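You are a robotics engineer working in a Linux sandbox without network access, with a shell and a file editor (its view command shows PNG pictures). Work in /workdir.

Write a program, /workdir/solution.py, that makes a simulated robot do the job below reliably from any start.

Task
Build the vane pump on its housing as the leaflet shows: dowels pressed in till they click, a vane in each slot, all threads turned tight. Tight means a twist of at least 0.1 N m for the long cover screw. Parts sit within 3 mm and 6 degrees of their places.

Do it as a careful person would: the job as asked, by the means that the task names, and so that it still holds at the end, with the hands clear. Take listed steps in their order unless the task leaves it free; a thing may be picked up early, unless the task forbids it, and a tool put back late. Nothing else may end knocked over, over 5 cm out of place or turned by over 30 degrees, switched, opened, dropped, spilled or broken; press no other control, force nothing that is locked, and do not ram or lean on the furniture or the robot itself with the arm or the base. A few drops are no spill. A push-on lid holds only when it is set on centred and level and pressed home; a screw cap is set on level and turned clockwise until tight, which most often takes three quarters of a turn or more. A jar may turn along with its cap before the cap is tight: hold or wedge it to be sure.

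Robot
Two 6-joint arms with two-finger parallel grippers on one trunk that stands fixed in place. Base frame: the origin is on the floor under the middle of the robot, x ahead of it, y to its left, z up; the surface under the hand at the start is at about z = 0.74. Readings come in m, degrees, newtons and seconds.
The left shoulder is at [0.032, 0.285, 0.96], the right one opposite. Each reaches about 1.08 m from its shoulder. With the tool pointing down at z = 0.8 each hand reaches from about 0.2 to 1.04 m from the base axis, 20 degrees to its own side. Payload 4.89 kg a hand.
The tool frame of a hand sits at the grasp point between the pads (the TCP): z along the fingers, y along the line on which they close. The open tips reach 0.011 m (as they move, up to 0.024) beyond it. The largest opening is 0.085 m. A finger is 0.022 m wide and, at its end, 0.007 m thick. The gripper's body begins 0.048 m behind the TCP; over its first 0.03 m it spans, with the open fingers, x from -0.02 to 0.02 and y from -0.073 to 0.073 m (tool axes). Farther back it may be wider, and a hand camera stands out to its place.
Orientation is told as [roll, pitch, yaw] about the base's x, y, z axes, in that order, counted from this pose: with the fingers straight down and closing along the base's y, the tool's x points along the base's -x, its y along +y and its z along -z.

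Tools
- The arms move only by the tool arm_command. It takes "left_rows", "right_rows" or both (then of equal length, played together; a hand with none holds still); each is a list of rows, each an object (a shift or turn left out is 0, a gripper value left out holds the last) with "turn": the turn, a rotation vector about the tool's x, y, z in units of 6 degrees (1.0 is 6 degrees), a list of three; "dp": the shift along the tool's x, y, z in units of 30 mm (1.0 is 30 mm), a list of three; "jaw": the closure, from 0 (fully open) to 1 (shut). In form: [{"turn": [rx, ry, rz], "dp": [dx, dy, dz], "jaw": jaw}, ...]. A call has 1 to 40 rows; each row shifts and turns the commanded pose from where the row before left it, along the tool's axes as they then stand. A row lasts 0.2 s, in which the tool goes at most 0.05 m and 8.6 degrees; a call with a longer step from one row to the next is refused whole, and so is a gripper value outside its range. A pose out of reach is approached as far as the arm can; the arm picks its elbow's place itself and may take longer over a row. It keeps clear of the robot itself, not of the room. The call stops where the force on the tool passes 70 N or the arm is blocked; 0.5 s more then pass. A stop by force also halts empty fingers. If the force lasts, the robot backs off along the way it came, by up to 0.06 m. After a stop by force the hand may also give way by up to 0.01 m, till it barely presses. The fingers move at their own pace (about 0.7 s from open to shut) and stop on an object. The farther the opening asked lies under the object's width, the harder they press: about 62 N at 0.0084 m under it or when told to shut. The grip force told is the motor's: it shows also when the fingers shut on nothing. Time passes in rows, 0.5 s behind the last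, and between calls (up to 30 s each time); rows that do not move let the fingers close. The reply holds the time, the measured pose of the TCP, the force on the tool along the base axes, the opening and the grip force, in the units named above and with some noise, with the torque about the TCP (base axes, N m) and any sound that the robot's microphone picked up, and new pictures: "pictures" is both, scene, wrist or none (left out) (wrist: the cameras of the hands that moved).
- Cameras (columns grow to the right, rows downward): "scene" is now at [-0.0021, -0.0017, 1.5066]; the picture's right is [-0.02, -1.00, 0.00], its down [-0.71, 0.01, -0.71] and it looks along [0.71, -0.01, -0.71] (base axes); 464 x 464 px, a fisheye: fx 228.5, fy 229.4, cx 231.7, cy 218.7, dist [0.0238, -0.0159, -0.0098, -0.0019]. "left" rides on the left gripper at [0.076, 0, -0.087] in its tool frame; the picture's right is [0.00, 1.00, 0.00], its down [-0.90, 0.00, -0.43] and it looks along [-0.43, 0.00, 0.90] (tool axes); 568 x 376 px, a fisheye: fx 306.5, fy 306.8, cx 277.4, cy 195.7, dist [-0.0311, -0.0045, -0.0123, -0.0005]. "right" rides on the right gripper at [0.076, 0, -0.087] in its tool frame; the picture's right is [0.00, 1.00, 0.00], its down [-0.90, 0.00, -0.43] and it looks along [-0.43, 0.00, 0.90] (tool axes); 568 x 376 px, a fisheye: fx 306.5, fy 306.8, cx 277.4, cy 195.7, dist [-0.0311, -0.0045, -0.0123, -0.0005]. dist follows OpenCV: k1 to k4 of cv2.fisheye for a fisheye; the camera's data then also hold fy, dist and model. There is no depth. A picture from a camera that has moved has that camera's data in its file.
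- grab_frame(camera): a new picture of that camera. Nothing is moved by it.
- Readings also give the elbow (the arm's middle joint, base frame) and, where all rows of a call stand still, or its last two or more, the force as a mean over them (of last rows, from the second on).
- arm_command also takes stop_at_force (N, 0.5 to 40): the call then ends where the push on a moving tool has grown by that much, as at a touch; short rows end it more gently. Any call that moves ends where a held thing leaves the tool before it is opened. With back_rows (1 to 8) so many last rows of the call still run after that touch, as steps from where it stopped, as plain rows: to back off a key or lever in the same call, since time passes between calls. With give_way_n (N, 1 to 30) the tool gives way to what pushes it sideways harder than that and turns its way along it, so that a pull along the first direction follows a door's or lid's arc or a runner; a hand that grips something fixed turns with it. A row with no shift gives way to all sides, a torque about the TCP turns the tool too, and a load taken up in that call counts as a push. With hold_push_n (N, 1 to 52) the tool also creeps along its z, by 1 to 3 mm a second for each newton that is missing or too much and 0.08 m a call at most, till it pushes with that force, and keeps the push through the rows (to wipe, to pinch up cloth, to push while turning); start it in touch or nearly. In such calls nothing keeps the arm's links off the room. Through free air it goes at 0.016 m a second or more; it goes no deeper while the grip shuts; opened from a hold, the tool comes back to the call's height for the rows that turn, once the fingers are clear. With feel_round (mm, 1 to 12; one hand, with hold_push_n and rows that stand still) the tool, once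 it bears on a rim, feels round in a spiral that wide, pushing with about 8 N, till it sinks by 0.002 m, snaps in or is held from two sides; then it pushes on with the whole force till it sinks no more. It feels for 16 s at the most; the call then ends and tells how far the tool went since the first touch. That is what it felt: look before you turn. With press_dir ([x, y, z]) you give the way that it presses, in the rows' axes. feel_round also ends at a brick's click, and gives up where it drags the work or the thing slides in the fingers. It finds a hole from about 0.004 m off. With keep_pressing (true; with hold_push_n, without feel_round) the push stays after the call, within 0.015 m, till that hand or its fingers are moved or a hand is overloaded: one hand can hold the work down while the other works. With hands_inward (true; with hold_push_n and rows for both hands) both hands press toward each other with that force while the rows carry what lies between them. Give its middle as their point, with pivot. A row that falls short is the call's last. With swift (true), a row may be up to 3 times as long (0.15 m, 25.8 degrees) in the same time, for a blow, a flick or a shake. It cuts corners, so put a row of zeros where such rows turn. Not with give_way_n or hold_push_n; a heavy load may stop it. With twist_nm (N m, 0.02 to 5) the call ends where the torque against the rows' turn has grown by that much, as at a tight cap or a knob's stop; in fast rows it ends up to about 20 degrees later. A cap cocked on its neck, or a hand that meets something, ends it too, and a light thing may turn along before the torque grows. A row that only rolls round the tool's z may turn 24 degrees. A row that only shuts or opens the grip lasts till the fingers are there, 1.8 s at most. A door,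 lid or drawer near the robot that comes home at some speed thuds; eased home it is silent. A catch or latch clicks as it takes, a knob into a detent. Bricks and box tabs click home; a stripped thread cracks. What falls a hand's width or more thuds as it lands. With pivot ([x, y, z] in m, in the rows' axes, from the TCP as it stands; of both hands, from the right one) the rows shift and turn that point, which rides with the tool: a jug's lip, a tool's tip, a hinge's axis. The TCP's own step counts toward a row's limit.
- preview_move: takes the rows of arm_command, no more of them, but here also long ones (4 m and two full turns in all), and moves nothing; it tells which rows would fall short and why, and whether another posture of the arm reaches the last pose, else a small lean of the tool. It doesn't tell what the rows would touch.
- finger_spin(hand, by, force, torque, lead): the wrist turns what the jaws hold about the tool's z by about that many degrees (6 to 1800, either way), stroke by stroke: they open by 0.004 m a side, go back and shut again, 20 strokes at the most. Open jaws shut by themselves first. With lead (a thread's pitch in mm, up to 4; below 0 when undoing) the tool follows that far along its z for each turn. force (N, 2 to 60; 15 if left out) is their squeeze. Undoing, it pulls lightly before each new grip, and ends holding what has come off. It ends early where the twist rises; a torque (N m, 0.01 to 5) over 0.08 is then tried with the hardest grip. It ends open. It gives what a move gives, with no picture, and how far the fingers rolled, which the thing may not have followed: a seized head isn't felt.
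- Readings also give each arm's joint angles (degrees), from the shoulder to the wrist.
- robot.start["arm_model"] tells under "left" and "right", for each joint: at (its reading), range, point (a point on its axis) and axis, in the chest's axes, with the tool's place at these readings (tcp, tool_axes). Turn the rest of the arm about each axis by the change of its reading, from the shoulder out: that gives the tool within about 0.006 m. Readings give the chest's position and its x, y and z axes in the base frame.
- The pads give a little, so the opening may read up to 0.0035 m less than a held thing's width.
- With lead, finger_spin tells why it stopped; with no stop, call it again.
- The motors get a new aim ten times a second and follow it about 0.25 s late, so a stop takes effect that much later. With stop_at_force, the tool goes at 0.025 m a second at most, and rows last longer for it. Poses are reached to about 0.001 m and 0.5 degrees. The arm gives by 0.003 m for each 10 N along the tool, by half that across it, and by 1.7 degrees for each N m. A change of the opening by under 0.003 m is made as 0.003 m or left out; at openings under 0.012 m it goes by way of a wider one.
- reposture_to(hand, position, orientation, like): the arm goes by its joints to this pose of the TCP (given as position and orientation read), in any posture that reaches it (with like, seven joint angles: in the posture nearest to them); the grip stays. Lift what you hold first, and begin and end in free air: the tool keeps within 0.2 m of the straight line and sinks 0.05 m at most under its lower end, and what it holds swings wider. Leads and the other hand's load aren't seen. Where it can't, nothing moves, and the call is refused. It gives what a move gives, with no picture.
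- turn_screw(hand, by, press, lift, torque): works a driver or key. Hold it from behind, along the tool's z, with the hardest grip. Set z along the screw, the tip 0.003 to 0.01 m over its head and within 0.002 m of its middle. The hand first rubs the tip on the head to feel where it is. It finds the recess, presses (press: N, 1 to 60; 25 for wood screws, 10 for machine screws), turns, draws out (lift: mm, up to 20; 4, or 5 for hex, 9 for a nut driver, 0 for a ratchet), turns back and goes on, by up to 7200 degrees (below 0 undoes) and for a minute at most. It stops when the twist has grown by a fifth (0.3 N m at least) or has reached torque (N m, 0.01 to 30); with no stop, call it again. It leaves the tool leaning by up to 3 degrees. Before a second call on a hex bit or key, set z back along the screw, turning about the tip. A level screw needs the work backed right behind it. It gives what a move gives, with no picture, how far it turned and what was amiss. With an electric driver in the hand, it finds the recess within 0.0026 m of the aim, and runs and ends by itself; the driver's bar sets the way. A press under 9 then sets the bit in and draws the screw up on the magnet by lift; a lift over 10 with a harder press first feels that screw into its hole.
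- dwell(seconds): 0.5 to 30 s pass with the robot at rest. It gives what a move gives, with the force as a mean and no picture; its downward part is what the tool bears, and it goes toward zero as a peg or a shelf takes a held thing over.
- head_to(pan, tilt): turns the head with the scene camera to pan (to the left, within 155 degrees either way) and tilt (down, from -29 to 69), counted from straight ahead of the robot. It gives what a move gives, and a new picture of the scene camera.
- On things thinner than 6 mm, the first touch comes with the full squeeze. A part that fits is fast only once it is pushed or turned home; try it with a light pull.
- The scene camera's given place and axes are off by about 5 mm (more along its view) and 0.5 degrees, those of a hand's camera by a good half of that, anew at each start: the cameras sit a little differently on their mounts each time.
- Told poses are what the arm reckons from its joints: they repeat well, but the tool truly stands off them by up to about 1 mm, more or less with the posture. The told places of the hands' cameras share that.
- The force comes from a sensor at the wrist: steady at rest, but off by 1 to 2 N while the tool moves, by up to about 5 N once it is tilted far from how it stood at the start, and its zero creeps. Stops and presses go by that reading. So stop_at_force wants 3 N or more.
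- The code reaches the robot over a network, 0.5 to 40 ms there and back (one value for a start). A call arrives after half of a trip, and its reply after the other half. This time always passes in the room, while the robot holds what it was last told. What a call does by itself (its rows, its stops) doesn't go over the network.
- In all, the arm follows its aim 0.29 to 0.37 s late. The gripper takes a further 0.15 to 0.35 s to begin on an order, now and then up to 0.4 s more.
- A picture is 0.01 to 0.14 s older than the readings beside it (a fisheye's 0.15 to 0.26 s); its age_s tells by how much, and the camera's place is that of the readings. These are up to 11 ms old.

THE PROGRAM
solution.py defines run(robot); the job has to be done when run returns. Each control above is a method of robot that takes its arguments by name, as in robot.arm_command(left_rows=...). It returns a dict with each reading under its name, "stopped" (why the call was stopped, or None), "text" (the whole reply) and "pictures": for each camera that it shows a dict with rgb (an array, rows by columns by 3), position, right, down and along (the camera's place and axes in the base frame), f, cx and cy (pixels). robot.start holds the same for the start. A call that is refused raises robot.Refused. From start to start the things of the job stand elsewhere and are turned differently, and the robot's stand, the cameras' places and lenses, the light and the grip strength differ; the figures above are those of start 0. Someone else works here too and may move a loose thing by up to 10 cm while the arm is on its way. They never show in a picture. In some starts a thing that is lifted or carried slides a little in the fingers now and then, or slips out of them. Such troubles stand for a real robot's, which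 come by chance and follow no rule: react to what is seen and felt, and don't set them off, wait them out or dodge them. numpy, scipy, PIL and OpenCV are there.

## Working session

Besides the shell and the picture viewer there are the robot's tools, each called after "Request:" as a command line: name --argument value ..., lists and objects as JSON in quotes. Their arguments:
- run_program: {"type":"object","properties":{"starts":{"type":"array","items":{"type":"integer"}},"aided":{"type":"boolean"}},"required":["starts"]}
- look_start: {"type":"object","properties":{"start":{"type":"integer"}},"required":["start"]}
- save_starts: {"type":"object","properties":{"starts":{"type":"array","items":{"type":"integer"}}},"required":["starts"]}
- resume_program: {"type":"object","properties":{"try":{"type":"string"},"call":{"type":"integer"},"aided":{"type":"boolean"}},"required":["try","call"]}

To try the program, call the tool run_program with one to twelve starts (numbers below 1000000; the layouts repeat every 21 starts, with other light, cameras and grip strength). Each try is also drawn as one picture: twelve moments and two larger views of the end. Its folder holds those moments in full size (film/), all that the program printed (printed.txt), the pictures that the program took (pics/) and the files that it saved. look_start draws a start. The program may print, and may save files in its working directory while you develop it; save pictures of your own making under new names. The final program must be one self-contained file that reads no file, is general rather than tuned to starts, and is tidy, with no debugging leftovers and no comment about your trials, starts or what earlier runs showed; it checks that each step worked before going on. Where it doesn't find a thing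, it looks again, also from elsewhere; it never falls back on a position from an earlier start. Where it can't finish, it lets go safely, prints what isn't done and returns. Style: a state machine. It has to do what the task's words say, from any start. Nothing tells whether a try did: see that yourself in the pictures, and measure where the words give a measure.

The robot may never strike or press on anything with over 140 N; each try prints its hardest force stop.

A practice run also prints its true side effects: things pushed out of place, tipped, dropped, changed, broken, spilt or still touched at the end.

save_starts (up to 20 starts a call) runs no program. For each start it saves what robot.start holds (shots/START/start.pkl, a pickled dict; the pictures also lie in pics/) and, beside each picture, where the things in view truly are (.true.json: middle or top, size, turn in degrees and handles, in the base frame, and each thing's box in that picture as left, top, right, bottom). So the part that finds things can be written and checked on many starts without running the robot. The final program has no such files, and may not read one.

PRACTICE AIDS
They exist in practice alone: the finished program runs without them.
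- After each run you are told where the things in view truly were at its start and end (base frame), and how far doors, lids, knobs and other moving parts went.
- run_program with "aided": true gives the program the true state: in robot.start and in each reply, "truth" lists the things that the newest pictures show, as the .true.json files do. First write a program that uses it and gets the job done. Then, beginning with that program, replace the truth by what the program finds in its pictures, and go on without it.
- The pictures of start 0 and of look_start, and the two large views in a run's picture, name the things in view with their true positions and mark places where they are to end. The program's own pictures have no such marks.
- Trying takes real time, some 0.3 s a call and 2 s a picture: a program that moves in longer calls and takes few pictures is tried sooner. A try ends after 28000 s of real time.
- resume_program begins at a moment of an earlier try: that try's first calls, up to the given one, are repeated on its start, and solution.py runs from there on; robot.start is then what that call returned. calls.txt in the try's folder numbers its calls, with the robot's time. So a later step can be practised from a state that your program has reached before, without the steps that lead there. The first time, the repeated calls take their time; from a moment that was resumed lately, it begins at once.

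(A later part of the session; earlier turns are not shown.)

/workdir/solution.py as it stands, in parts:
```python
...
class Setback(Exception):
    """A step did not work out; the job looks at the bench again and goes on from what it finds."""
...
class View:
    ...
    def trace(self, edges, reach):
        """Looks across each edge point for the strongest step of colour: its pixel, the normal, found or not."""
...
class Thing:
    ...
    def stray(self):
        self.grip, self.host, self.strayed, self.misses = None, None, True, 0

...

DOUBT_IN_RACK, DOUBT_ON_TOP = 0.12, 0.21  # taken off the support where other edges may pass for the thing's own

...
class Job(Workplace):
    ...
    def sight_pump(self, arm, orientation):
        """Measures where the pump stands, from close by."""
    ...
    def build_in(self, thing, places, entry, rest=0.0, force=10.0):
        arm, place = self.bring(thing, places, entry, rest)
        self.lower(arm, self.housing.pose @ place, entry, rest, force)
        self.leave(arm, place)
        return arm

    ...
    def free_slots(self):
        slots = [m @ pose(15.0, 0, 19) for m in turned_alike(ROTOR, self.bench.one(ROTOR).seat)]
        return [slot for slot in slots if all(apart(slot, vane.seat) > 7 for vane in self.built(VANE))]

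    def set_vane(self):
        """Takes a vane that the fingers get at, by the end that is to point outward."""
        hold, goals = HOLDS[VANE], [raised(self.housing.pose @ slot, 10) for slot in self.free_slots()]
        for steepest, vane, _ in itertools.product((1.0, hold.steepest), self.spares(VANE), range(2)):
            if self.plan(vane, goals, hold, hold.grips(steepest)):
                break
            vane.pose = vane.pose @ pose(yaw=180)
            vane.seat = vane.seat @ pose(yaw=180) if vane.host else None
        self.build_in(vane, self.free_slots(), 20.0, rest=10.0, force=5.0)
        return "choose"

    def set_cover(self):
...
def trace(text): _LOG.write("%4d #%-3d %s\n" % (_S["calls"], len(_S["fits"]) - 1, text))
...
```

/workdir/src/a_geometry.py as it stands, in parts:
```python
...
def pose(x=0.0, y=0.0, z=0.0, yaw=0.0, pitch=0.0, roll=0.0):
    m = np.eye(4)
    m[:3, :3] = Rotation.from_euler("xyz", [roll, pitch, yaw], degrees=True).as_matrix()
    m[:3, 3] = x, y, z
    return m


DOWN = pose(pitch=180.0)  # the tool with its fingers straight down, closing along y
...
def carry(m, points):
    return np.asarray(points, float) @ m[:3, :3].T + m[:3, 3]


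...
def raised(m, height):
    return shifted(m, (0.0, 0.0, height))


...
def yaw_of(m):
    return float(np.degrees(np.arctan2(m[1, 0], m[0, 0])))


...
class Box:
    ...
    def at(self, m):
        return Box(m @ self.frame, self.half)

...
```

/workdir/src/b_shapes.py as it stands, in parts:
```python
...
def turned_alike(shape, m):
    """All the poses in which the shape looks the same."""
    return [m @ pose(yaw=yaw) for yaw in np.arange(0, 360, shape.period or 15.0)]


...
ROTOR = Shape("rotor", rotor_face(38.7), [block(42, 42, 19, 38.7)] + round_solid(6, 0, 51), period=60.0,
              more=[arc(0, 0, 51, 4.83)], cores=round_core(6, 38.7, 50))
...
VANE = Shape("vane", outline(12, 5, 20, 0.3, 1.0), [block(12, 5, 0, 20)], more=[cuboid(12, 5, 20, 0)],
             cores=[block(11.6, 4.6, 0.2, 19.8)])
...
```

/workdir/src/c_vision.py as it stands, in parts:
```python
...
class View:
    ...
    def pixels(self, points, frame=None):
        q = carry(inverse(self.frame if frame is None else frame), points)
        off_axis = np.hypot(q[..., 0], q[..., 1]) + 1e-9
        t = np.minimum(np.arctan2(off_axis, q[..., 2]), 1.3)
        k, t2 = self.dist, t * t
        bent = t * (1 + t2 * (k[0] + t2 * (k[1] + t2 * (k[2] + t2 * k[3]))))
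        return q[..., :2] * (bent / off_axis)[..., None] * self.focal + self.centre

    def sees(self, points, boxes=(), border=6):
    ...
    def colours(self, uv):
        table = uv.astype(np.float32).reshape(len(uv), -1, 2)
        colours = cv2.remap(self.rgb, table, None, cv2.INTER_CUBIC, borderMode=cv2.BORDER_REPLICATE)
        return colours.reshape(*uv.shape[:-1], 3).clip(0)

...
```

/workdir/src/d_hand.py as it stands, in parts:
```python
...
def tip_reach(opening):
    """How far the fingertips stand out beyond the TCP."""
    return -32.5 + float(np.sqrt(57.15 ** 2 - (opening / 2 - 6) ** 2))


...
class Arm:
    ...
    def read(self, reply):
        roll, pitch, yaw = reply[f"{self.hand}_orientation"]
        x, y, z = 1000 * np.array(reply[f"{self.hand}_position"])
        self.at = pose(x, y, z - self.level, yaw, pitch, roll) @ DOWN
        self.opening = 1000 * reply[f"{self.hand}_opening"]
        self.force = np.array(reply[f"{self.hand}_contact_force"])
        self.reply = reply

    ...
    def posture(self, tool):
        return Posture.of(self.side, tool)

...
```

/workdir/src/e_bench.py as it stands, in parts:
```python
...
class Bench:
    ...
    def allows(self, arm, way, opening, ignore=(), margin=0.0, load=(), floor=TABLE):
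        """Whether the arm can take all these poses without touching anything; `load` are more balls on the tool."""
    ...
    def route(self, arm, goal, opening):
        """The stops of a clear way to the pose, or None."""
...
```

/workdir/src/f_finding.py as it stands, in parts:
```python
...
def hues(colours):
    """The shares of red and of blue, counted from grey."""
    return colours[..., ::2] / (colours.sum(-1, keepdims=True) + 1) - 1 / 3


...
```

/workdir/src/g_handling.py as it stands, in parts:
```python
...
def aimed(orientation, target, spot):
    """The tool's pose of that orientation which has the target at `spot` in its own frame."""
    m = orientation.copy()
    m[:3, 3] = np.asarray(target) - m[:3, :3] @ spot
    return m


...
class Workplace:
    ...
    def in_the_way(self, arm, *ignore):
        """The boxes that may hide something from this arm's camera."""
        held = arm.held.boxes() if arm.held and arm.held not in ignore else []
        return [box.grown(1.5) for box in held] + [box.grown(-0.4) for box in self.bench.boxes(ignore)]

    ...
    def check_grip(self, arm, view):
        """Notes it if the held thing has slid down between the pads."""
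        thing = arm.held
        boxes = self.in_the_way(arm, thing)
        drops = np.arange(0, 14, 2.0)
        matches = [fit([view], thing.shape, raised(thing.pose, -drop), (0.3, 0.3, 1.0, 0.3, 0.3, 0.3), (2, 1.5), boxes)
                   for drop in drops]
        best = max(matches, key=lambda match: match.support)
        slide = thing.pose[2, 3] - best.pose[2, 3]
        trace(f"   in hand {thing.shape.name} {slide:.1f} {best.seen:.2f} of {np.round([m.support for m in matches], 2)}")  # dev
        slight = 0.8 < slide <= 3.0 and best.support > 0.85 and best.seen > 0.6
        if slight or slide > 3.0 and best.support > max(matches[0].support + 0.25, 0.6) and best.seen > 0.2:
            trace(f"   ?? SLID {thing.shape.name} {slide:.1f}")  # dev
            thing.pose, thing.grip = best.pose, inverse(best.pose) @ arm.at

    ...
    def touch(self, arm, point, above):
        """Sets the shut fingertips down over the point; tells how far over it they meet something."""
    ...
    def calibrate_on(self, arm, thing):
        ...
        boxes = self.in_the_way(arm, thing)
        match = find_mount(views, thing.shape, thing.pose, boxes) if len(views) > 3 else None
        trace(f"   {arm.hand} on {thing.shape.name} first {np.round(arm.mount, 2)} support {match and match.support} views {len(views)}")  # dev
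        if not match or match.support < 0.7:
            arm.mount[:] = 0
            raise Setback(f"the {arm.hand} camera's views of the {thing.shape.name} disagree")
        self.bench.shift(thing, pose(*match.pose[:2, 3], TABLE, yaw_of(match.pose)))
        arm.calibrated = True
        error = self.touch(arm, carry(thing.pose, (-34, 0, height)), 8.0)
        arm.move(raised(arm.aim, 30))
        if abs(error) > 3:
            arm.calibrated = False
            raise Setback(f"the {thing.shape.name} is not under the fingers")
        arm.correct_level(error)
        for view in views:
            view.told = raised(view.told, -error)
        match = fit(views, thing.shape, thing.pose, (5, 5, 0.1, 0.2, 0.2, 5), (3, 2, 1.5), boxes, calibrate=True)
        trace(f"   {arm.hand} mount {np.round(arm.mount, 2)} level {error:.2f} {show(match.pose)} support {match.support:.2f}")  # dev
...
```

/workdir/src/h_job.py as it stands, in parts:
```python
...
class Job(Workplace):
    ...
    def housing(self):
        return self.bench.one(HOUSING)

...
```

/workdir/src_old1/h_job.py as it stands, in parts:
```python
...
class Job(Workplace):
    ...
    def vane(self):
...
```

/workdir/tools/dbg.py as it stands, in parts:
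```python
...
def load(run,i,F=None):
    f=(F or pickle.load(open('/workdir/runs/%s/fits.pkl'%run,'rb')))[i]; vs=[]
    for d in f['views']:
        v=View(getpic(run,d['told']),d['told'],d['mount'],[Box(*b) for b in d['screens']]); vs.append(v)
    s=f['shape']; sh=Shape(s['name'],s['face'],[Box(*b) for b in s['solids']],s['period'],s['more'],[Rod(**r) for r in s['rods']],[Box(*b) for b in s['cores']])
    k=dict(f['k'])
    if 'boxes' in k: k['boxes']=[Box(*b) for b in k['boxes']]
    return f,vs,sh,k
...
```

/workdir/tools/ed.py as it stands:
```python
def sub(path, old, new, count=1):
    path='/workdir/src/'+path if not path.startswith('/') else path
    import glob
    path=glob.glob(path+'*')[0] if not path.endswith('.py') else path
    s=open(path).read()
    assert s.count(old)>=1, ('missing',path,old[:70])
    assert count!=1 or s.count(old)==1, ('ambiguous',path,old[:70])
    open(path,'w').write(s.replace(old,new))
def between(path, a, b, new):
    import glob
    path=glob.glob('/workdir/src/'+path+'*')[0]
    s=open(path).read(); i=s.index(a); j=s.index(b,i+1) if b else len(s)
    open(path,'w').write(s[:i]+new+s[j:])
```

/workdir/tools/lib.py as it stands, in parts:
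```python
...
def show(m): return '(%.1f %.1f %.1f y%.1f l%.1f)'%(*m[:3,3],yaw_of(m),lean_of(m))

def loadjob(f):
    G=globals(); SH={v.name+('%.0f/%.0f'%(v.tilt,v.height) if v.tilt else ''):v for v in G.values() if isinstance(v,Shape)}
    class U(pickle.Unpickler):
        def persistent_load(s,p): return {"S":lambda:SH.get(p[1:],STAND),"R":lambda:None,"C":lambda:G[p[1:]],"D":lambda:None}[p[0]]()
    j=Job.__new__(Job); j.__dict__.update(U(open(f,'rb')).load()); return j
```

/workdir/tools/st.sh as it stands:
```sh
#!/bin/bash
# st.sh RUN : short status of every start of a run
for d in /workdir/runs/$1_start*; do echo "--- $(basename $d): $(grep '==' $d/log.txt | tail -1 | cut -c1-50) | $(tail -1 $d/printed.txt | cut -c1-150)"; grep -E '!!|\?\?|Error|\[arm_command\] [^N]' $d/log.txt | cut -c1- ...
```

Request:
run_program --starts '[23,24,27,29,34,39]'

```text
start 23: the program ran to its end; ended at 872 s after 444 calls; force stops 0; side effects: none; picture: runs/045_start23/film.png
truly, at the start (base frame, m): vane pump housing middle [0.736, 0.171, 0.757], turned -129.0 degrees; lip seal middle [0.932, 0.435, 0.744], turned -51.0 degrees; bronze port plate middle [0.749, 0.419, 0.744], turned -26.0 degrees; cam ring middle [0.91, 0.226, 0.75], turned 51.0 degrees; slotted rotor middle [0.805, 0.308, 0.765], turned 17.0 degrees; carbon vane middle [0.84, -0.03, 0.754], turned 0.0 degrees; carbon vane middle [0.84, -0.07, 0.754], turned 0.0 degrees; carbon vane middle [0.84, -0.11, 0.754], turned 0.0 degrees; carbon vane middle [0.88, -0.03, 0.754], turned 0.0 degrees; carbon vane middle [0.88, -0.07, 0.754], turned 0.0 degrees; carbon vane middle [0.88, -0.11, 0.754], turned 0.0 degrees; vane pump cover middle [0.683, -0.135, 0.752], turned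 -85.0 degrees; stepped dowel middle [0.87, 0.408, 0.776], turned -90.0 degrees; stepped dowel middle [0.87, 0.374, 0.776], turned -90.0 degrees; long cover screw middle [0.87, -0.18, 0.768], turned -90.0 degrees; long cover screw middle [0.87, -0.22, 0.768], turned -90.0 degrees
truly, at the end (base frame, m): vane pump housing middle [0.689, 0.031, 0.757], turned 88.0 degrees; bronze port plate middle [0.689, 0.031, 0.778], turned -92.0 degrees; cam ring middle [0.69, 0.031, 0.792], turned -92.0 degrees; vane pump cover middle [0.69, 0.031, 0.814], turned -92.0 degrees; stepped dowel middle [0.706, 0.064, 0.787], turned -124.0 degrees; stepped dowel middle [0.672, -0.003, 0.787], turned -122.0 degrees; long cover screw middle [0.692, -0.006, 0.792], turned -102.0 degrees; long cover screw middle [0.686, 0.068, 0.792], turned -99.0 degrees; electric cross screwdriver middle [0.85, -0.319, 0.899], turned 0.0 degrees; way bar (green end pushed in: it drives in; red: o middle [0.85, -0.324, 0.849], slid to 0.005 (shut -0.005, open 0.005); electric cross screwdriver shaft middle [0.85, -0.32, 0.795], turned to -4486.3 degrees (shut 0.0, open 360.0)
truly, parts that move: way bar (green end pushed in: it drives in; red: o slides from -5 (shut) to 5 (open) mm: 5 at the start, 5 to 5 on the way, 5 at the end; electric cross screwdriver shaft turns from 0 (shut) to 360 (open) degrees: 0 at the start, -4486.3 to 0 on the way, -4486.3 at the end
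The pump is built.

start 24: the program ran to its end; ended at 882 s after 459 calls; force stops 0; side effects: none; picture: runs/045_start24/film.png
truly, at the start (base frame, m): vane pump housing middle [0.809, 0.035, 0.757], turned 125.0 degrees; lip seal middle [0.947, 0.083, 0.744], turned 124.0 degrees; bronze port plate middle [0.942, 0.229, 0.744], turned 95.0 degrees; cam ring middle [0.675, 0.291, 0.75], turned 22.0 degrees; slotted rotor middle [0.71, 0.17, 0.765], turned 32.0 degrees; carbon vane middle [0.84, -0.08, 0.754], turned 0.0 degrees; carbon vane middle [0.84, -0.12, 0.754], turned 0.0 degrees; carbon vane middle [0.84, -0.16, 0.754], turned 0.0 degrees; carbon vane middle [0.88, -0.08, 0.754], turned 0.0 degrees; carbon vane middle [0.88, -0.12, 0.754], turned 0.0 degrees; carbon vane middle [0.88, -0.16, 0.754], turned 0.0 degrees; vane pump cover middle [0.685, -0.141, 0.752], turned -23.0 degrees; stepped dowel middle [0.87, 0.358, 0.776], turned -90.0 degrees; stepped dowel middle [0.87, 0.324, 0.776], turned -90.0 degrees; long cover screw middle [0.87, -0.23, 0.768], turned -90.0 degrees; long cover screw middle [0.87, -0.27, 0.768], turned -90.0 degrees
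truly, at the end (base frame, m): vane pump housing middle [0.7, 0.01, 0.757], turned 90.0 degrees; bronze port plate middle [0.7, 0.01, 0.778], turned 90.0 degrees; cam ring middle [0.7, 0.01, 0.792], turned -90.0 degrees; vane pump cover middle [0.701, 0.01, 0.814], turned -90.0 degrees; stepped dowel middle [0.684, -0.024, 0.787], turned -121.0 degrees; stepped dowel middle [0.716, 0.044, 0.787], turned -121.0 degrees; long cover screw middle [0.696, 0.047, 0.792], turned -98.0 degrees; long cover screw middle [0.704, -0.027, 0.792], turned -114.0 degrees; electric cross screwdriver middle [0.851, -0.37, 0.899], turned 0.0 degrees; way bar (green end pushed in: it drives in; red: o middle [0.851, -0.375, 0.849], slid to 0.005 (shut -0.005, open 0.005)
truly, parts that move: way bar (green end pushed in: it drives in; red: o slides from -5 (shut) to 5 (open) mm: 5 at the start, 5 to 5 on the way, 5 at the end; electric cross screwdriver shaft turns from 0 (shut) to 360 (open) degrees: 0 at the start, -4456.2 to 0 on the way, -4456.2 at the end
set_seal: the lip seal has left the fingers
The pump is built.

start 27: the program ran to its end; ended at 812 s after 427 calls; force stops 0; side effects: none; picture: runs/045_start27/film.png
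truly, at the start (base frame, m): vane pump housing middle [0.847, -0.048, 0.757], turned 14.0 degrees; lip seal middle [0.719, -0.013, 0.744], turned -121.0 degrees; bronze port plate middle [0.896, 0.134, 0.744], turned 105.0 degrees; cam ring middle [0.743, 0.234, 0.75], turned -98.0 degrees; slotted rotor middle [0.814, 0.077, 0.765], turned 11.0 degrees; carbon vane middle [0.89, -0.13, 0.754], turned 0.0 degrees; carbon vane middle [0.89, -0.17, 0.754], turned 0.0 degrees; carbon vane middle [0.89, -0.21, 0.754], turned 0.0 degrees; carbon vane middle [0.93, -0.13, 0.754], turned 0.0 degrees; carbon vane middle [0.93, -0.17, 0.754], turned 0.0 degrees; carbon vane middle [0.93, -0.21, 0.754], turned 0.0 degrees; vane pump cover middle [0.822, -0.32, 0.752], turned -178.0 degrees; stepped dowel middle [0.92, 0.308, 0.776], turned -90.0 degrees; stepped dowel middle [0.92, 0.274, 0.776], turned -90.0 degrees; long cover screw middle [0.92, -0.28, 0.768], turned -90.0 degrees; long cover screw middle [0.92, -0.32, 0.768], turned -90.0 degrees
truly, at the end (base frame, m): vane pump housing middle [0.71, -0.1, 0.757], turned 87.0 degrees; bronze port plate middle [0.711, -0.101, 0.778], turned 87.0 degrees; cam ring middle [0.711, -0.1, 0.792], turned 87.0 degrees; slotted rotor middle [0.711, -0.1, 0.788], turned 28.0 degrees; carbon vane middle [0.698, -0.107, 0.792], turned 28.0 degrees; carbon vane middle [0.724, -0.093, 0.792], turned 28.0 degrees; carbon vane middle [0.711, -0.086, 0.792], turned -91.0 degrees; vane pump cover middle [0.711, -0.1, 0.814], turned -93.0 degrees; stepped dowel middle [0.693, -0.133, 0.787], turned -141.0 degrees; stepped dowel middle [0.728, -0.067, 0.787], turned -108.0 degrees; long cover screw middle [0.709, -0.063, 0.792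], turned -100.0 degrees; long cover screw middle [0.712, -0.138, 0.792], turned -84.0 degrees; electric cross screwdriver middle [0.901, -0.422, 0.899], turned 1.0 degrees; way bar (green end pushed in: it drives in; red: o middle [0.901, -0.426, 0.848], slid to 0.005 (shut -0.005, open 0.005)
truly, parts that move: way bar (green end pushed in: it drives in; red: o slides from -5 (shut) to 5 (open) mm: 5 at the start, 5 to 5 on the way, 5 at the end; electric cross screwdriver shaft turns from 0 (shut) to 360 (open) degrees: 0 at the start, -4423.5 to 0 on the way, -4423.5 at the end
The pump is built.

start 29: the program ran to its end; ended at 894 s after 455 calls; force stops 0; side effects: none; picture: runs/045_start29/film.png
truly, at the start (base frame, m): vane pump housing middle [0.742, -0.147, 0.757], turned -7.0 degrees; lip seal middle [0.724, 0.215, 0.744], turned -96.0 degrees; bronze port plate middle [0.897, 0.126, 0.744], turned 113.0 degrees; cam ring middle [0.921, -0.039, 0.75], turned 58.0 degrees; slotted rotor middle [0.743, 0.15, 0.765], turned 85.0 degrees; carbon vane middle [0.84, -0.18, 0.754], turned 0.0 degrees; carbon vane middle [0.84, -0.26, 0.754], turned 0.0 degrees; carbon vane middle [0.88, -0.26, 0.754], turned 0.0 degrees; vane pump cover middle [0.947, -0.184, 0.752], turned 63.0 degrees; stepped dowel middle [0.87, 0.258, 0.776], turned -90.0 degrees; stepped dowel middle [0.87, 0.224, 0.776], turned -90.0 degrees; long cover screw middle [0.87, -0.33, 0.768], turned -90.0 degrees; long cover screw middle [0.87, -0.37, 0.768], turned -90.0 degrees; electric cross screwdriver middle [0.85, -0.471, 0.899], turned 0.0 degrees; way bar (green end pushed in: it drives in; red: o middle [0.85, -0.475, 0.848], slid to 0.005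 (shut -0.005, open 0.005); electric cross screwdriver shaft middle [0.85, -0.47, 0.795], turned to 0.0 degrees (shut 0.0, open 360.0)
truly, at the end (base frame, m): vane pump housing middle [0.69, -0.048, 0.757], turned 90.0 degrees; bronze port plate middle [0.691, -0.048, 0.778], turned 90.0 degrees; cam ring middle [0.691, -0.048, 0.792], turned 90.0 degrees; slotted rotor middle [0.691, -0.048, 0.788], turned 91.0 degrees; carbon vane middle [0.678, -0.055, 0.792], turned 31.0 degrees; carbon vane middle [0.678, -0.041, 0.792], turned -29.0 degrees; carbon vane middle [0.691, -0.063, 0.792], turned 90.0 degrees; vane pump cover middle [0.691, -0.048, 0.814], turned 90.0 degrees; stepped dowel middle [0.706, -0.014, 0.787], turned -104.0 degrees; stepped dowel middle [0.674, -0.082, 0.787], turned -104.0 degrees; long cover screw middle [0.694, -0.085, 0.792], turned -83.0 degrees; long cover screw middle [0.686, -0.011, 0.792], turned -84.0 degrees; electric cross screwdriver middle [0.853, -0.47, 0.899], turned 1.0 degrees; way bar (green end pushed in: it drives in; red: o middle [0.852, -0.475, 0.848], slid to 0.005 (shut -0.005, open 0.005); electric cross screwdriver shaft middle [0.85, -0.469, 0.795], turned to -4531.8 degrees (shut 0.0, open 360.0)
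truly, parts that move: way bar (green end pushed in: it drives in; red: o slides from -5 (shut) to 5 (open) mm: 5 at the start, 5 to 5 on the way, 5 at the end; electric cross screwdriver shaft turns from 0 (shut) to 360 (open) degrees: 0 at the start, -4531.8 to 0 on the way, -4531.8 at the end
calibrate: the left arm has no clear way
The pump is built.

start 34: the program ran to its end; ended at 904 s after 456 calls; force stops 0; side effects: none; picture: runs/045_start34/film.png
truly, at the start (base frame, m): vane pump housing middle [0.867, 0.086, 0.757], turned 19.0 degrees; lip seal middle [0.971, 0.268, 0.744], turned -131.0 degrees; bronze port plate middle [0.77, 0.242, 0.744], turned -76.0 degrees; cam ring middle [0.683, -0.036, 0.75], turned 62.0 degrees; slotted rotor middle [0.787, 0.39, 0.765], turned -170.0 degrees; carbon vane middle [0.84, -0.08, 0.754], turned 0.0 degrees; carbon vane middle [0.84, -0.12, 0.754], turned 0.0 degrees; carbon vane middle [0.84, -0.16, 0.754], turned 0.0 degrees; carbon vane middle [0.88, -0.08, 0.754], turned 0.0 degrees; carbon vane middle [0.88, -0.16, 0.754], turned 0.0 degrees; vane pump cover middle [0.747, -0.206, 0.752], turned 148.0 degrees; stepped dowel middle [0.87, 0.358, 0.776], turned -90.0 degrees; stepped dowel middle [0.87, 0.324, 0.776], turned -90.0 degrees; long cover screw middle [0.87, -0.23, 0.768], turned -90.0 degrees; long cover screw middle [0.87, -0.27, 0.768], turned -90.0 degrees; electric cross screwdriver middle [0.85, -0.371, 0.899], turned 0.0 degrees
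truly, at the end (base frame, m): vane pump housing middle [0.689, -0.05, 0.757], turned -90.0 degrees; bronze port plate middle [0.689, -0.05, 0.778], turned -90.0 degrees; cam ring middle [0.689, -0.05, 0.792], turned 89.0 degrees; slotted rotor middle [0.689, -0.05, 0.788], turned 149.0 degrees; carbon vane middle [0.677, -0.042, 0.792], turned -31.0 degrees; carbon vane middle [0.689, -0.065, 0.792], turned 89.0 degrees; carbon vane middle [0.703, -0.042, 0.792], turned 29.0 degrees; vane pump cover middle [0.689, -0.05, 0.814], turned -91.0 degrees; stepped dowel middle [0.705, -0.016, 0.787], turned -121.0 degrees; stepped dowel middle [0.673, -0.084, 0.787], turned -136.0 degrees; long cover screw middle [0.693, -0.087, 0.792], turned -100.0 degrees; long cover screw middle [0.685, -0.013, 0.792], turned -99.0 degrees; electric cross screwdriver middle [0.85, -0.372, 0.899], turned 1.0 degrees; way bar (green end pushed in: it drives in; red: o middle [0.85, -0.376, 0.848], slid to 0.005 (shut -0.005, open 0.005)
truly, parts that move: electric cross screwdriver shaft turns from 0 (shut) to 360 (open) degrees: 0 at the start, -4455.8 to 0 on the way, -4455.8 at the end; way bar (green end pushed in: it drives in; red: o slides from -5 (shut) to 5 (open) mm: 5 at the start, 5 to 5 on the way, 5 at the end
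The pump is built.

start 39: the program ran to its end; ended at 913 s after 481 calls; force stops 0; side effects: none; picture: runs/045_start39/film.png
truly, at the start (base frame, m): vane pump housing middle [0.862, 0.065, 0.757], turned 42.0 degrees; lip seal middle [0.694, -0.126, 0.744], turned -16.0 degrees; bronze port plate middle [0.756, 0.305, 0.744], turned 132.0 degrees; cam ring middle [0.95, 0.273, 0.75], turned -78.0 degrees; slotted rotor middle [1.042, 0.445, 0.765], turned 53.0 degrees; carbon vane middle [0.84, -0.08, 0.754], turned 0.0 degrees; carbon vane middle [0.84, -0.12, 0.754], turned 0.0 degrees; carbon vane middle [0.84, -0.16, 0.754], turned 0.0 degrees; carbon vane middle [0.88, -0.08, 0.754], turned 0.0 degrees; carbon vane middle [0.88, -0.12, 0.754], turned 0.0 degrees; carbon vane middle [0.88, -0.16, 0.754], turned 0.0 degrees; vane pump cover middle [0.694, 0.121, 0.752], turned -106.0 degrees; stepped dowel middle [0.87, 0.358, 0.776], turned -90.0 degrees; stepped dowel middle [0.87, 0.324, 0.776], turned -90.0 degrees; long cover screw middle [0.87, -0.23, 0.768], turned -90.0 degrees; long cover screw middle [0.87, -0.27, 0.768], turned -90.0 degrees
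truly, at the end (base frame, m): vane pump housing middle [0.711, -0.031, 0.757], turned -4.0 degrees; bronze port plate middle [0.71, -0.031, 0.778], turned 176.0 degrees; cam ring middle [0.71, -0.031, 0.792], turned -4.0 degrees; slotted rotor middle [0.71, -0.031, 0.788], turned -1.0 degrees; carbon vane middle [0.696, -0.031, 0.792], turned 0.0 degrees; carbon vane middle [0.703, -0.044, 0.792], turned 59.0 degrees; carbon vane middle [0.703, -0.018, 0.792], turned -61.0 degrees; carbon vane middle [0.718, -0.045, 0.792], turned 119.0 degrees; carbon vane middle [0.724, -0.031, 0.792], turned 179.0 degrees; vane pump cover middle [0.71, -0.031, 0.814], turned 176.0 degrees; stepped dowel middle [0.678, -0.013, 0.787], turned -126.0 degrees; stepped dowel middle [0.743, -0.049, 0.787], turned -126.0 degrees; long cover screw middle [0.673, -0.033, 0.792], turned -98.0 degrees; electric cross screwdriver middle [0.852, -0.372, 0.899], turned 0.0 degrees; way bar (green end pushed in: it drives in; red: o middle [0.851, -0.376, 0.848], slid to 0.005 (shut -0.005, open 0.005)
truly, parts that move: electric cross screwdriver shaft turns from 0 (shut) to 360 (open) degrees: 0 at the start, -4453.4 to 0 on the way, -4453.4 at the end; way bar (green end pushed in: it drives in; red: o slides from -5 (shut) to 5 (open) mm: 5 at the start, 5 to 5 on the way, 5 at the end
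The pump is built.
```

```bash
cd /workdir; W=150 N=12 tools/st.sh 045; grep -B14 "no clear way" runs/045_start29/log.txt | cut -c1-170; grep -h -B1 -A4 "SLID" runs/043_start{22,37}/log.txt | cut -c1-150 | head -24
```

```text
--- 045_start23:  444 #361 == done  t=872 cpu=51 | The pump is built.
 189 #102    ?? SLID port plate 0.9
 376 #276    ?? SLID screw 2.3
 395 #300    ?? SLID screw 2.2
--- 045_start24:  459 #386 == done  t=882 cpu=67 | The pump is built.
  99 #35        [arm_command] stopped in row 4 (left hand): the held thing left the tool; the commanded pose is now the measured one 
  99 #35  !! set_seal: the lip seal has left the fingers
 398 #315    ?? SLID screw 1.7
 450 #385    ?? SLID driver 2.1
--- 045_start27:  427 #358 == done  t=812 cpu=51 | The pump is built.
 177 #99     ?? SLID port plate 1.0
 385 #297    ?? SLID screw 2.3
--- 045_start29:  455 #358 == done  t=894 cpu=77 | The pump is built.
  38 #14  !! calibrate: the left arm has no clear way
--- 045_start34:  456 #370 == done  t=904 cpu=55 | The pump is built.
--- 045_start39:  481 #382 == done  t=913 cpu=50 | The pump is built.
 409 #304    ?? SLID screw 2.5
  28 #8      driver votes 8.1 at 854 -472 [0.36]
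  28 #8      housing (740.6 -148.7 740.0 y172.9 l0.0)
  28 #8      lip seal (723.0 213.5 740.0 y-0.0 l0.0)
  28 #8      port plate (897.9 124.2 740.0 y113.5 l0.0)
  28 #8      cam ring (919.5 -40.9 740.0 y57.7 l0.0)
  28 #8      rotor (742.0 149.2 740.0 y25.0 l0.0)
  28 #8      cover (944.8 -185.0 740.0 y62.5 l0.0)
  28 #8      dowel rack (868.8 268.8 740.0 y90.5 l0.0)
  28 #8      vane rack (857.8 -220.8 740.0 y89.8 l0.0)
  28 #8      screw rack (867.8 -351.0 740.0 y89.9 l0.0)
  28 #8      driver's stand (847.3 -469.7 740.0 y0.0 l0.0)
  28 #8   == calibrate  t=38 cpu=29
  31 #9      locate housing (741.0 -148.3 738.7 y173.2 l0.3) moved [-0.32 -0.45  0.32] sup 0.90 seen 0.92
  37 #14     left on housing first [ 1.79  1.57 -1.16  0.07 -0.12  0.21] support 0.8753623188405797 views 4
  38 #14  !! calibrate: the left arm has no clear way
 359 #255    in hand vane 8.0 0.23 of [0.   0.   0.62 0.82 0.85 0.85 0.  ]
 359 #255    ?? SLID
 366 #255    settle 5 miss 0.62 [-0.6   0.17  0.71 -0.22  0.1  -0.1 ]
 367 #255    over [0.31 0.3  9.1  0.22 0.2  0.1 ] F [-2.5 -0.3  1.1] open 4.9
 367 #255    over [0.31 0.3  9.1  0.22 0.2  0.1 ] F [-2.5 -0.3  1.1] open 4.9
 369 #255 == set_cover  t=655 cpu=37
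--
 362 #272    in hand vane 6.0 0.21 of [0.59 0.68 0.78 0.88 0.74 0.82 0.73]
 362 #272    ?? SLID
 369 #272    settle 5 miss 0.71 [-0.71 -0.09 -0.1  -0.01  0.    0.  ]
 370 #272    over [ 0.48 -0.06  8.7   0.01  0.   -0.  ] F [-0.1  0.   0.3] open 4.7
 370 #272    over [ 0.48 -0.06  8.7   0.01  0.   -0.  ] F [-0.1  0.   0.3] open 4.7
 372 #272 == set_cover  t=674 cpu=43
--
 381 #282    in hand cover 3.8 0.90 of [0.23 0.4  0.87 0.86 0.18 0.15 0.19]
 381 #282    ?? SLID
 383 #289    in hand cover -0.0 0.90 of [0.96 0.94 0.14 0.16 0.22 0.22 0.23]
 387 #289    settle 3 miss 0.20 [-0.12 -0.14  0.13  0.11  0.17  0.05]
 388 #289    over [-0.11 -0.2   0.47  0.09  0.07 -0.05] F [-0.4 -0.4 -2.6] open 58.0
 388 #289    over [-0.11 -0.2   0.47  0.09  0.07 -0.05] F [-0.4 -0.4 -2.6] open 58.0
```

```bash
cd /workdir; for f in runs/04[01]_start*/log.txt; do awk '/-- SLIDE/{inj=$0; sub(/.*SLIDE /,"",inj)} /==/{inj=""} /in hand/{last=$0; sub(/.*in hand /,"",last)} /\?\? SLID/{print "inj[" inj "] " last}' $f; done | cut -c1-100 | sort | head -40; sed -n '/left on housing first/,/take_stock/p' runs/045_start29/log.txt | head -3; cd tools; cat > t33.py <<'E'
from lies import *
j=loadjob('/workdir/runs/045_start29/snap_0038_recover.pkl'); arm=j.arms[0]
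print(show(arm.aim@DOWN), arm.calibrated)
pt=carry(j.housing.pose,(-34,0,34)); heading=arm.posture(pose(*pt)@DOWN).heading
for yaw in [yaw_of(arm.aim@DOWN)]+[heading+t for t in (0,45,-45,90,-90)]:
    m=aimed(pose(yaw=yaw)@DOWN,pt,(0,0,tip_reach(0)+8)); p=arm.posture(m)
    print(round(yaw),round(p.stretch),round(p.twist),j.bench.allows(arm,[m,raised(m,-6)],0.,margin=-.5), j.bench.route(arm,raised(m,10),0.) is not None)
E
OMP_NUM_THREADS=1 python t33.py 2>&1 | tail -8 | cut -c1-200
```

```text
inj[cam ring 6.0] cam ring 5.3 0.91 of [0.14 0.36 0.97 0.98 0.93 0.11 0.1 ]
inj[cam ring 6.0] cam ring 7.0 0.91 of [0.07 0.15 0.63 0.96 0.97 0.12 0.1 ]
inj[cover 5.699999999999999] cover 7.0 0.90 of [0.24 0.28 0.56 0.94 0.72 0.33 0.29]
inj[dowel 6.0] dowel 5.8 0.35 of [0.   0.   0.57 0.71 0.   0.   0.  ]
inj[dowel 6.0] dowel 6.2 0.30 of [0.   0.   0.   0.71 0.   0.41 0.53]
inj[dowel 6.0] dowel 7.9 0.29 of [0.   0.   0.   0.45 0.7  0.   0.  ]
inj[driver 6.0] driver 5.7 1.00 of [0.55 0.64 0.76 0.85 0.68 0.6  0.65]
inj[driver 6.0] driver 6.5 1.00 of [0.41 0.42 0.53 0.76 0.66 0.56 0.47]
inj[rotor 6.0] rotor 6.1 0.48 of [0.31 0.44 0.53 0.94 0.83 0.42 0.33]
  37 #14     left on housing first [ 1.79  1.57 -1.16  0.07 -0.12  0.21] support 0.8753623188405797 views 4
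  38 #14  !! calibrate: the left arm has no clear way
  38 #14  == recover  t=89 cpu=31
(731.4 -130.8 884.0 y118.8 l0.0) True
119 811 149 False False
-30 811 0 False False
15 811 45 False False
-75 811 -45 False False
60 811 90 False False
-120 811 -90 False False
```

```bash
cd /workdir; cat > /tmp/e.py <<'E'
import sys; sys.path.insert(0,'/workdir/tools')
from ed import *
sub('g_','best.support > 0.85 and best.seen > 0.6\n','best.support > 0.85 and best.seen > 0.8\n')
sub('g_','''        thing = arm.held
        boxes = self.in_the_way(arm, thing)
        drops =''','''        thing = arm.held
        if thing.shape is VANE:  # the fingers hide it
            return
        boxes = self.in_the_way(arm, thing)
        drops =''')
sub('g_','''        error = self.touch(arm, carry(thing.pose, (-34, 0, height)), 8.0)
''','''        end = min((thing.pose @ pose(x, 0, height) for x in (-34, 34)), key=arm.stretch_to)
        error = self.touch(arm, end[:3, 3], 8.0)
''')
E
python /tmp/e.py; cat tools/dbg.py | cut -c1-220; grep -n "rotor \[" runs/045_start{23,29}/log.txt | cut -c1-60
```

```text
"""dbg.py run i j k ... [S=4] [W=280] : overlays fits"""
from lib import *
import json,os
_J={}
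def getpic(run,told):
    if run not in _J: _J[run]=[(f,json.load(open(f))) for f in sorted(glob.glob('/workdir/runs/%s/pics/*t.json'%run)) if 'true' not in f]
    f,p=min(_J[run],key=lambda e: size(np.array(e[1]['position'][:2])*1000-told[:2,3])+0.05*abs(e[1]['position'][2]*1000-told[2,3])+100*size(np.array(e[1]['right'])-told[:3,0]))
    p=dict(p); p['rgb']=cv2.imread(f[:-5]+'.png')[:,:,::-1].copy(); p['dist']=np.array(p['dist']); return p
def offset(run):
    import re
    m=re.search(r'RESUME=\((\d+)',open('/workdir/runs/%s/solution.py'%run).read()); return int(m[1]) if m else 0
def load(run,i,F=None):
    f=(F or pickle.load(open('/workdir/runs/%s/fits.pkl'%run,'rb')))[i]; vs=[]
    for d in f['views']:
        v=View(getpic(run,d['told']),d['told'],d['mount'],[Box(*b) for b in d['screens']]); vs.append(v)
    s=f['shape']; sh=Shape(s['name'],s['face'],[Box(*b) for b in s['solids']],s['period'],s['more'],[Rod(**r) for r in s['rods']],[Box(*b) for b in s['cores']])
    k=dict(f['k'])
    if 'boxes' in k: k['boxes']=[Box(*b) for b in k['boxes']]
    return f,vs,sh,k
def pair(v,sh,m,boxes,S,W,label='',dots=True):
    im=cv2.resize((255*(v.rgb.clip(0,255)/255)**0.75).astype(np.uint8)[:,:,::-1],None,fx=S,fy=S,interpolation=cv2.INTER_CUBIC)
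    P=carry(m,sh.seen_from(carry(inverse(m),v.frame[:3,3]))[:,:3]); ok=v.sees(P,[c.at(m) for c in sh.cores]+list(boxes)); q=v.pixels(P)
    if dots:
      for p,o in zip(q,ok):
        if o: cv2.circle(im,tuple(np.round(((p+.5)*S-.5)*16).astype(int)),12,(0,0,255) if sh.name!='lip seal' else (0,255,0),-1,cv2.LINE_AA,4)
    c=q.mean(0)*S; x0=int(np.clip(c[0]-W/2,0,im.shape[1]-W)); y0=int(np.clip(c[1]-W/2,0,im.shape[0]-W))
    im=im[y0:y0+W,x0:x0+W][::-1,::-1].copy(); cv2.putText(im,label,(3,12),0,.45,(0,255,255)); return im
if __name__=='__main__':
    o=dict(S='0',W='280',C='4',D='1'); o.update(a.split('=') for a in sys.argv[2:] if '=' in a); ims=[]
    for a in sys.argv[2:]:
        if '=' in a: continue
        run=sys.argv[1]
        if ':' in a: run,a=a.split(':')
        run=os.path.basename(glob.glob('/workdir/runs/%s*'%run)[0])
        f,vs,sh,k=load(run,int(a)); v=vs[-1]; W=int(o['W'])
        q=v.pixels(carry(f['pose'],sh.seen_from(np.array([99,0,99.]))[:,:3])); S=float(o['S']) or float(np.clip(W/1.25/np.ptp(q,axis=0).max(),W/376,6))
        ims.append(pair(v,sh,f['pose'],k.get('boxes',()),S,W,'%s %s %.2f'%(a,sh.name,f['support']),o['D']=='1'))
    tile(ims,min(int(o['C']),len(ims)),'/workdir/view/a.png')
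runs/045_start23/log.txt:154: 236 #140    rotor [ 0.4   0.36
runs/045_start23/log.txt:163: 247 #151    rotor [-0.33 -0.48
runs/045_start23/log.txt:176: 265 #169    rotor [ 0.06  0.11
runs/045_start23/log.txt:189: 288 #187    rotor [-0.08 -0.11
runs/045_start23/log.txt:202: 308 #205    rotor [ 0.21  0.25
runs/045_start23/log.txt:215: 324 #223    rotor [-0.05 -0.18
runs/045_start23/log.txt:228: 340 #241    rotor [-0.18 -0.03
runs/045_start29/log.txt:173: 255 #144    rotor [-0.07 -0.03
runs/045_start29/log.txt:182: 266 #155    rotor [-0.19  0.25
runs/045_start29/log.txt:195: 285 #173    rotor [ 0.03 -0.16
runs/045_start29/log.txt:208: 304 #191    rotor [-0.25 -0.31
runs/045_start29/log.txt:221: 322 #209    rotor [ 0.51 -0.02
runs/045_start29/log.txt:234: 343 #227    rotor [ 0.03 -0.21
runs/045_start29/log.txt:247: 360 #245    rotor [-0.18  0.07
```

```bash
cd /workdir/tools; OMP_NUM_THREADS=1 python dbg.py x 045_start23:140 045_start23:169 045_start23:205 045_start23:241 045_start29:144 045_start29:173 045_start29:209 045_start29:245 D=0 W=240 2>&1 | tail -3 | cut -c1-200
```

```text
(no output)
```

View /workdir/view/a.png

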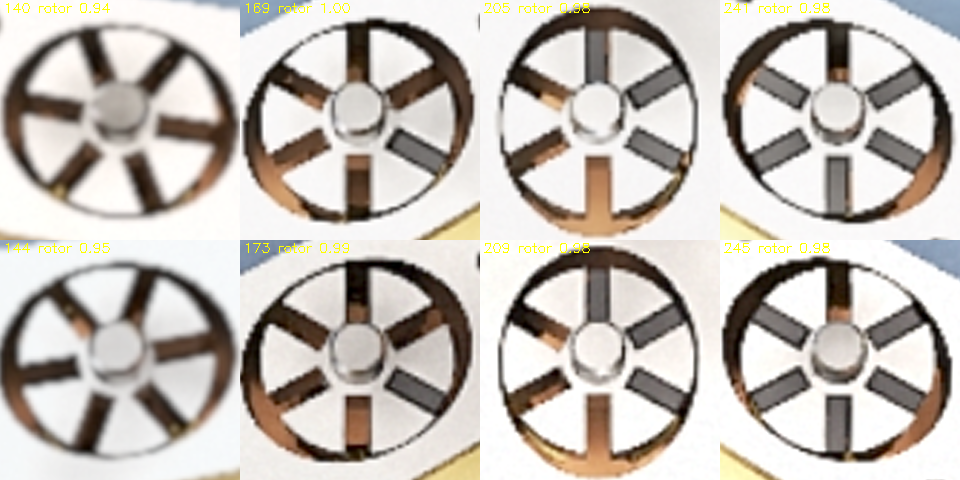

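```bash
cd /workdir/tools; cat > t34.py <<'E'
from dbg import *
import re
for d in sorted(glob.glob('/workdir/runs/04[35]_start*')):
    run=os.path.basename(d); F=pickle.load(open(d+'/fits.pkl','rb'))
    ids=[int(m[1]) for m in re.finditer(r'#(\d+) +rotor \[',open(d+'/log.txt').read())]
    full,empty=[],[]
    for n,i in enumerate(ids[:7]):
        f,vs,sh,k=load(run,i,F); v=vs[0]; ms=[]
        for m in turned_alike(ROTOR,f['pose']):
            P=carry(m,[(x,0,39) for x in np.arange(11,19.1,1)]); ok=v.sees(P,[c.at(f['pose']) for c in ROTOR.cores])
            c=v.colours(v.pixels(P))[ok].mean(0) if ok.any() else None
            ms.append(np.nan if c is None else -np.diff(hues(c))[0])
        ms=np.sort(ms); q=max(n-1,0); full+=list(ms[:q]); empty+=list(ms[q:])
    print(run,'full max %.2f'%np.nanmax(full),'empty min %.2f'%np.nanmin(empty),np.isnan(empty).sum())
E
OMP_NUM_THREADS=1 python t34.py 2>&1 | tail -13 | cut -c1-200
```

```text
043_start22 full max 0.04 empty min 0.28 0
043_start26 full max 0.07 empty min 0.21 0
043_start30 full max -0.04 empty min 0.03 0
043_start33 full max 0.03 empty min 0.03 0
043_start37 full max -0.01 empty min 0.05 0
043_start40 full max 0.04 empty min 0.26 0
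045_start23 full max 0.03 empty min 0.23 0
045_start24 full max 0.11 empty min 0.32 0
045_start27 full max -0.01 empty min 0.09 0
045_start29 full max 0.03 empty min 0.22 0
045_start34 full max 0.06 empty min 0.24 0
045_start39 full max -0.00 empty min 0.06 0
```

```bash
cd /workdir/tools; cat > t34.py <<'E'
from dbg import *
import re
for d in sorted(glob.glob('/workdir/runs/04[35]_start*')):
    run=os.path.basename(d); F=pickle.load(open(d+'/fits.pkl','rb'))
    ids=[int(m[1]) for m in re.finditer(r'#(\d+) +rotor \[',open(d+'/log.txt').read())]
    full,empty=[],[]
    for n,i in enumerate(ids[:7]):
        f,vs,sh,k=load(run,i,F); v=vs[0]; ms=[]
        for m in turned_alike(ROTOR,f['pose']):
            P=carry(m,[(x,0,39) for x in np.arange(11,19.1,1)]); ok=v.sees(P,[c.at(f['pose']) for c in ROTOR.cores])
            c=v.colours(v.pixels(P))[ok]
            ms.append((round(float(np.percentile(-np.diff(hues(c)),80)),2), round(float(np.percentile(c.mean(1),20))),round(float(np.percentile(c.mean(1),80)))))
        ms=sorted(ms); q=max(n-1,0); full+=list(ms[:q]); empty+=list(ms[q:])
    print(run,'full',sorted(full)[-2:],'darkest',min(e[1] for e in full),'empty',sorted(empty)[:3])
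E
OMP_NUM_THREADS=1 python t34.py 2>&1 | tail -13 | cut -c1-200
```

```text
043_start22 full [(0.05, 75, 84), (0.05, 79, 84)] darkest 45 empty [(0.3, 39, 44), (0.31, 19, 28), (0.32, 18, 26)]
043_start26 full [(0.07, 118, 125), (0.07, 121, 129)] darkest 75 empty [(0.23, 11, 17), (0.31, 21, 36), (0.31, 29, 40)]
043_start30 full [(-0.04, 108, 114), (-0.04, 109, 116)] darkest 69 empty [(0.09, 6, 9), (0.12, 6, 17), (0.13, 7, 8)]
043_start33 full [(0.03, 110, 116), (0.03, 113, 117)] darkest 80 empty [(0.13, 1, 6), (0.18, 5, 46), (0.22, 4, 5)]
043_start37 full [(-0.0, 92, 99), (-0.0, 97, 99)] darkest 76 empty [(0.12, 13, 17), (0.14, 23, 27), (0.22, 17, 76)]
043_start40 full [(0.05, 73, 82), (0.05, 87, 96)] darkest 65 empty [(0.28, 14, 23), (0.29, 33, 39), (0.31, 25, 28)]
045_start23 full [(0.03, 112, 116), (0.03, 117, 123)] darkest 79 empty [(0.25, 24, 57), (0.28, 45, 47), (0.28, 51, 68)]
045_start24 full [(0.1, 107, 116), (0.11, 113, 120)] darkest 73 empty [(0.34, 30, 32), (0.35, 37, 43), (0.36, 120, 142)]
045_start27 full [(-0.0, 113, 123), (-0.0, 120, 132)] darkest 75 empty [(0.13, 18, 26), (0.24, 32, 38), (0.24, 38, 44)]
045_start29 full [(0.04, 94, 98), (0.04, 94, 102)] darkest 64 empty [(0.23, 23, 30), (0.26, 43, 47), (0.27, 23, 28)]
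045_start34 full [(0.06, 88, 96), (0.06, 96, 107)] darkest 77 empty [(0.27, 33, 39), (0.27, 37, 53), (0.28, 45, 51)]
045_start39 full [(-0.0, 102, 106), (0.0, 107, 112)] darkest 65 empty [(0.19, 2, 4), (0.19, 15, 43), (0.22, 40, 43)]
```

```bash
cd /workdir; cat > /tmp/e.py <<'E'
import sys; sys.path.insert(0,'/workdir/tools')
from ed import *
sub('h_','''        self.build_in(vane, self.free_slots(), 20.0, rest=10.0, force=5.0)
        return "choose"
''','''        arm = self.build_in(vane, self.free_slots(), 20.0, rest=10.0, force=5.0)
        if slot_is_empty(self.sight_pump(arm, arm.aim), vane.pose):
            vane.stray()
            raise Setback("the vane is not in its slot")
        return "choose"
''')
sub('f_','''DOUBT_IN_RACK, DOUBT''','''def slot_is_empty(view, m):
    """Whether shade or the bronze plate shows where the grey top of a vane of that pose should be."""
    colours = view.colours(view.pixels(carry(m, [(x, 0, 20) for x in range(-4, 5)])))
    trace(f"   slot {np.round(-np.diff(hues(colours)).max(), 2)} {np.round(-np.diff(hues(colours)).min(), 2)} {colours.mean(1).min():.0f} seen {view.sees(carry(m, [(x, 0, 20) for x in range(-4, 5)])).mean():.1f}")  # dev
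    return np.mean((hues(colours) @ (1, -1) > 0.18) | (colours.mean(1) < 30)) > 0.7


DOUBT_IN_RACK, DOUBT''')
E
python /tmp/e.py; for f in runs/0[2-4]*_start*/log.txt; do grep -q "RESUME=None" $(dirname $f)/solution.py 2>/dev/null || continue; awk -v f=$(basename $(dirname $f)) '/gripped/{n++; inj=0} /-- DROP/{inj=1} /has left the fingers/&&!inj{s=$0; sub(/.*: the /,"",s); sub(/ has left.*/,"",s); o=o" "n":"s} END{if(n>8)printf "%s[%d]%s; ", f, n, o}' $f; done | sed 's/_start/_/g' | fold -w 200
```

```text
031_0[18]; 031_2[19] 1:housing; 031_4[17]; 031_5[17]; 031_6[18]; 031_8[17]; 033_10[18]; 033_11[17]; 033_12[18]; 033_13[18]; 033_14[17]; 033_15[18]; 033_16[17]; 033_17[10] 10:vane; 033_3[17]; 033_5[14]
; 039_10[9]; 039_12[12]; 039_2[11]; 039_4[11]; 039_6[10]; 039_8[9]; 040_3[19]; 040_7[13] 5:dowel 11:rotor; 041_0[22]; 041_13[30] 7:port plate 11:vane 24:cover; 041_16[28]; 041_19[23]; 043_22[17]; 043_
26[20]; 043_30[17]; 043_33[20] 8:cam ring; 043_37[18] 8:vane; 043_40[17]; 045_23[17]; 045_24[18] 2:lip seal; 045_27[17]; 045_29[17]; 045_34[18]; 045_39[17]; 
```

```bash
cd /workdir; for f in runs/0[2-4]*_start*/log.txt; do awk -v d=$(dirname $f) '/gripped/{g=$1; inj=0; row=""} /-- DROP|-- SLIDE/{inj=1} /left the tool/{row=$7} /has left the fingers/&&!inj&&g{s=$0; sub(/.*: the /,"",s); sub(/ has left.*/,"",s); print d, g, $1, row, s}' $f; done | while read d g e rest; do o=$(grep -o "RESUME=([0-9]*" $d/solution.py | tr -dc 0-9); tg=$(awk -v n=$g '$1==n{print $2}' $d/calls.txt); te=$(awk -v n=$e '$1==n{print $2}' $d/calls.txt); echo "$(basename $d) +$((e-g)) calls, $(python -c "print(round(${te:-0}-${tg:-0},1))") s row $rest"; done | cut -c1-70 | paste - - | column -t -s$'\t'
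```

```text
bash: column: command not found
```

```bash
cd /workdir; for f in runs/0[2-4]*_start*/log.txt; do awk -v d=$(dirname $f) '/gripped/{g=$1; inj=0; row=""} /-- DROP|-- SLIDE/{inj=1} /left the tool/{row=$7} /has left the fingers/&&!inj&&g{s=$0; sub(/.*: the /,"",s); sub(/ has left.*/,"",s); print d, g, $1, row, s}' $f; done | while read d g e rest; do tg=$(awk -v n=$g '$1==n{print $2}' $d/calls.txt); te=$(awk -v n=$e '$1==n{print $2}' $d/calls.txt); echo "$(basename $d) +$((e-g)) calls, $(python -c "print(round(${te:-0}-${tg:-0},1))") s row $rest"; done | cut -c1-70
```

```text
031_start2 +1 calls, 1.3 s row 5 housing
031_start7 +2 calls, 4.8 s row 10 dowel
033_start1 +2 calls, 3.6 s row 5 rotor
033_start17 +1 calls, 1.4 s row 6 vane
033_start9 +1 calls, 1.6 s row 7 rotor
034_start9 +63 calls, 88.2 s row 1 lip seal
040_start7 +2 calls, 4.9 s row 12 dowel
040_start7 +1 calls, 1.4 s row 5 rotor
041_start13 +1 calls, 1.4 s row 6 port plate
041_start13 +1 calls, 1.3 s row 5 vane
041_start13 +1 calls, 1.5 s row 6 cover
041_start18 +4 calls, 7.3 s row dowel
041_start18 +2 calls, 5.6 s row 14 dowel
043_start33 +2 calls, 4.7 s row 10 cam ring
043_start37 +1 calls, 1.3 s row 5 vane
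045_start24 +2 calls, 3.6 s row 4 lip seal
```

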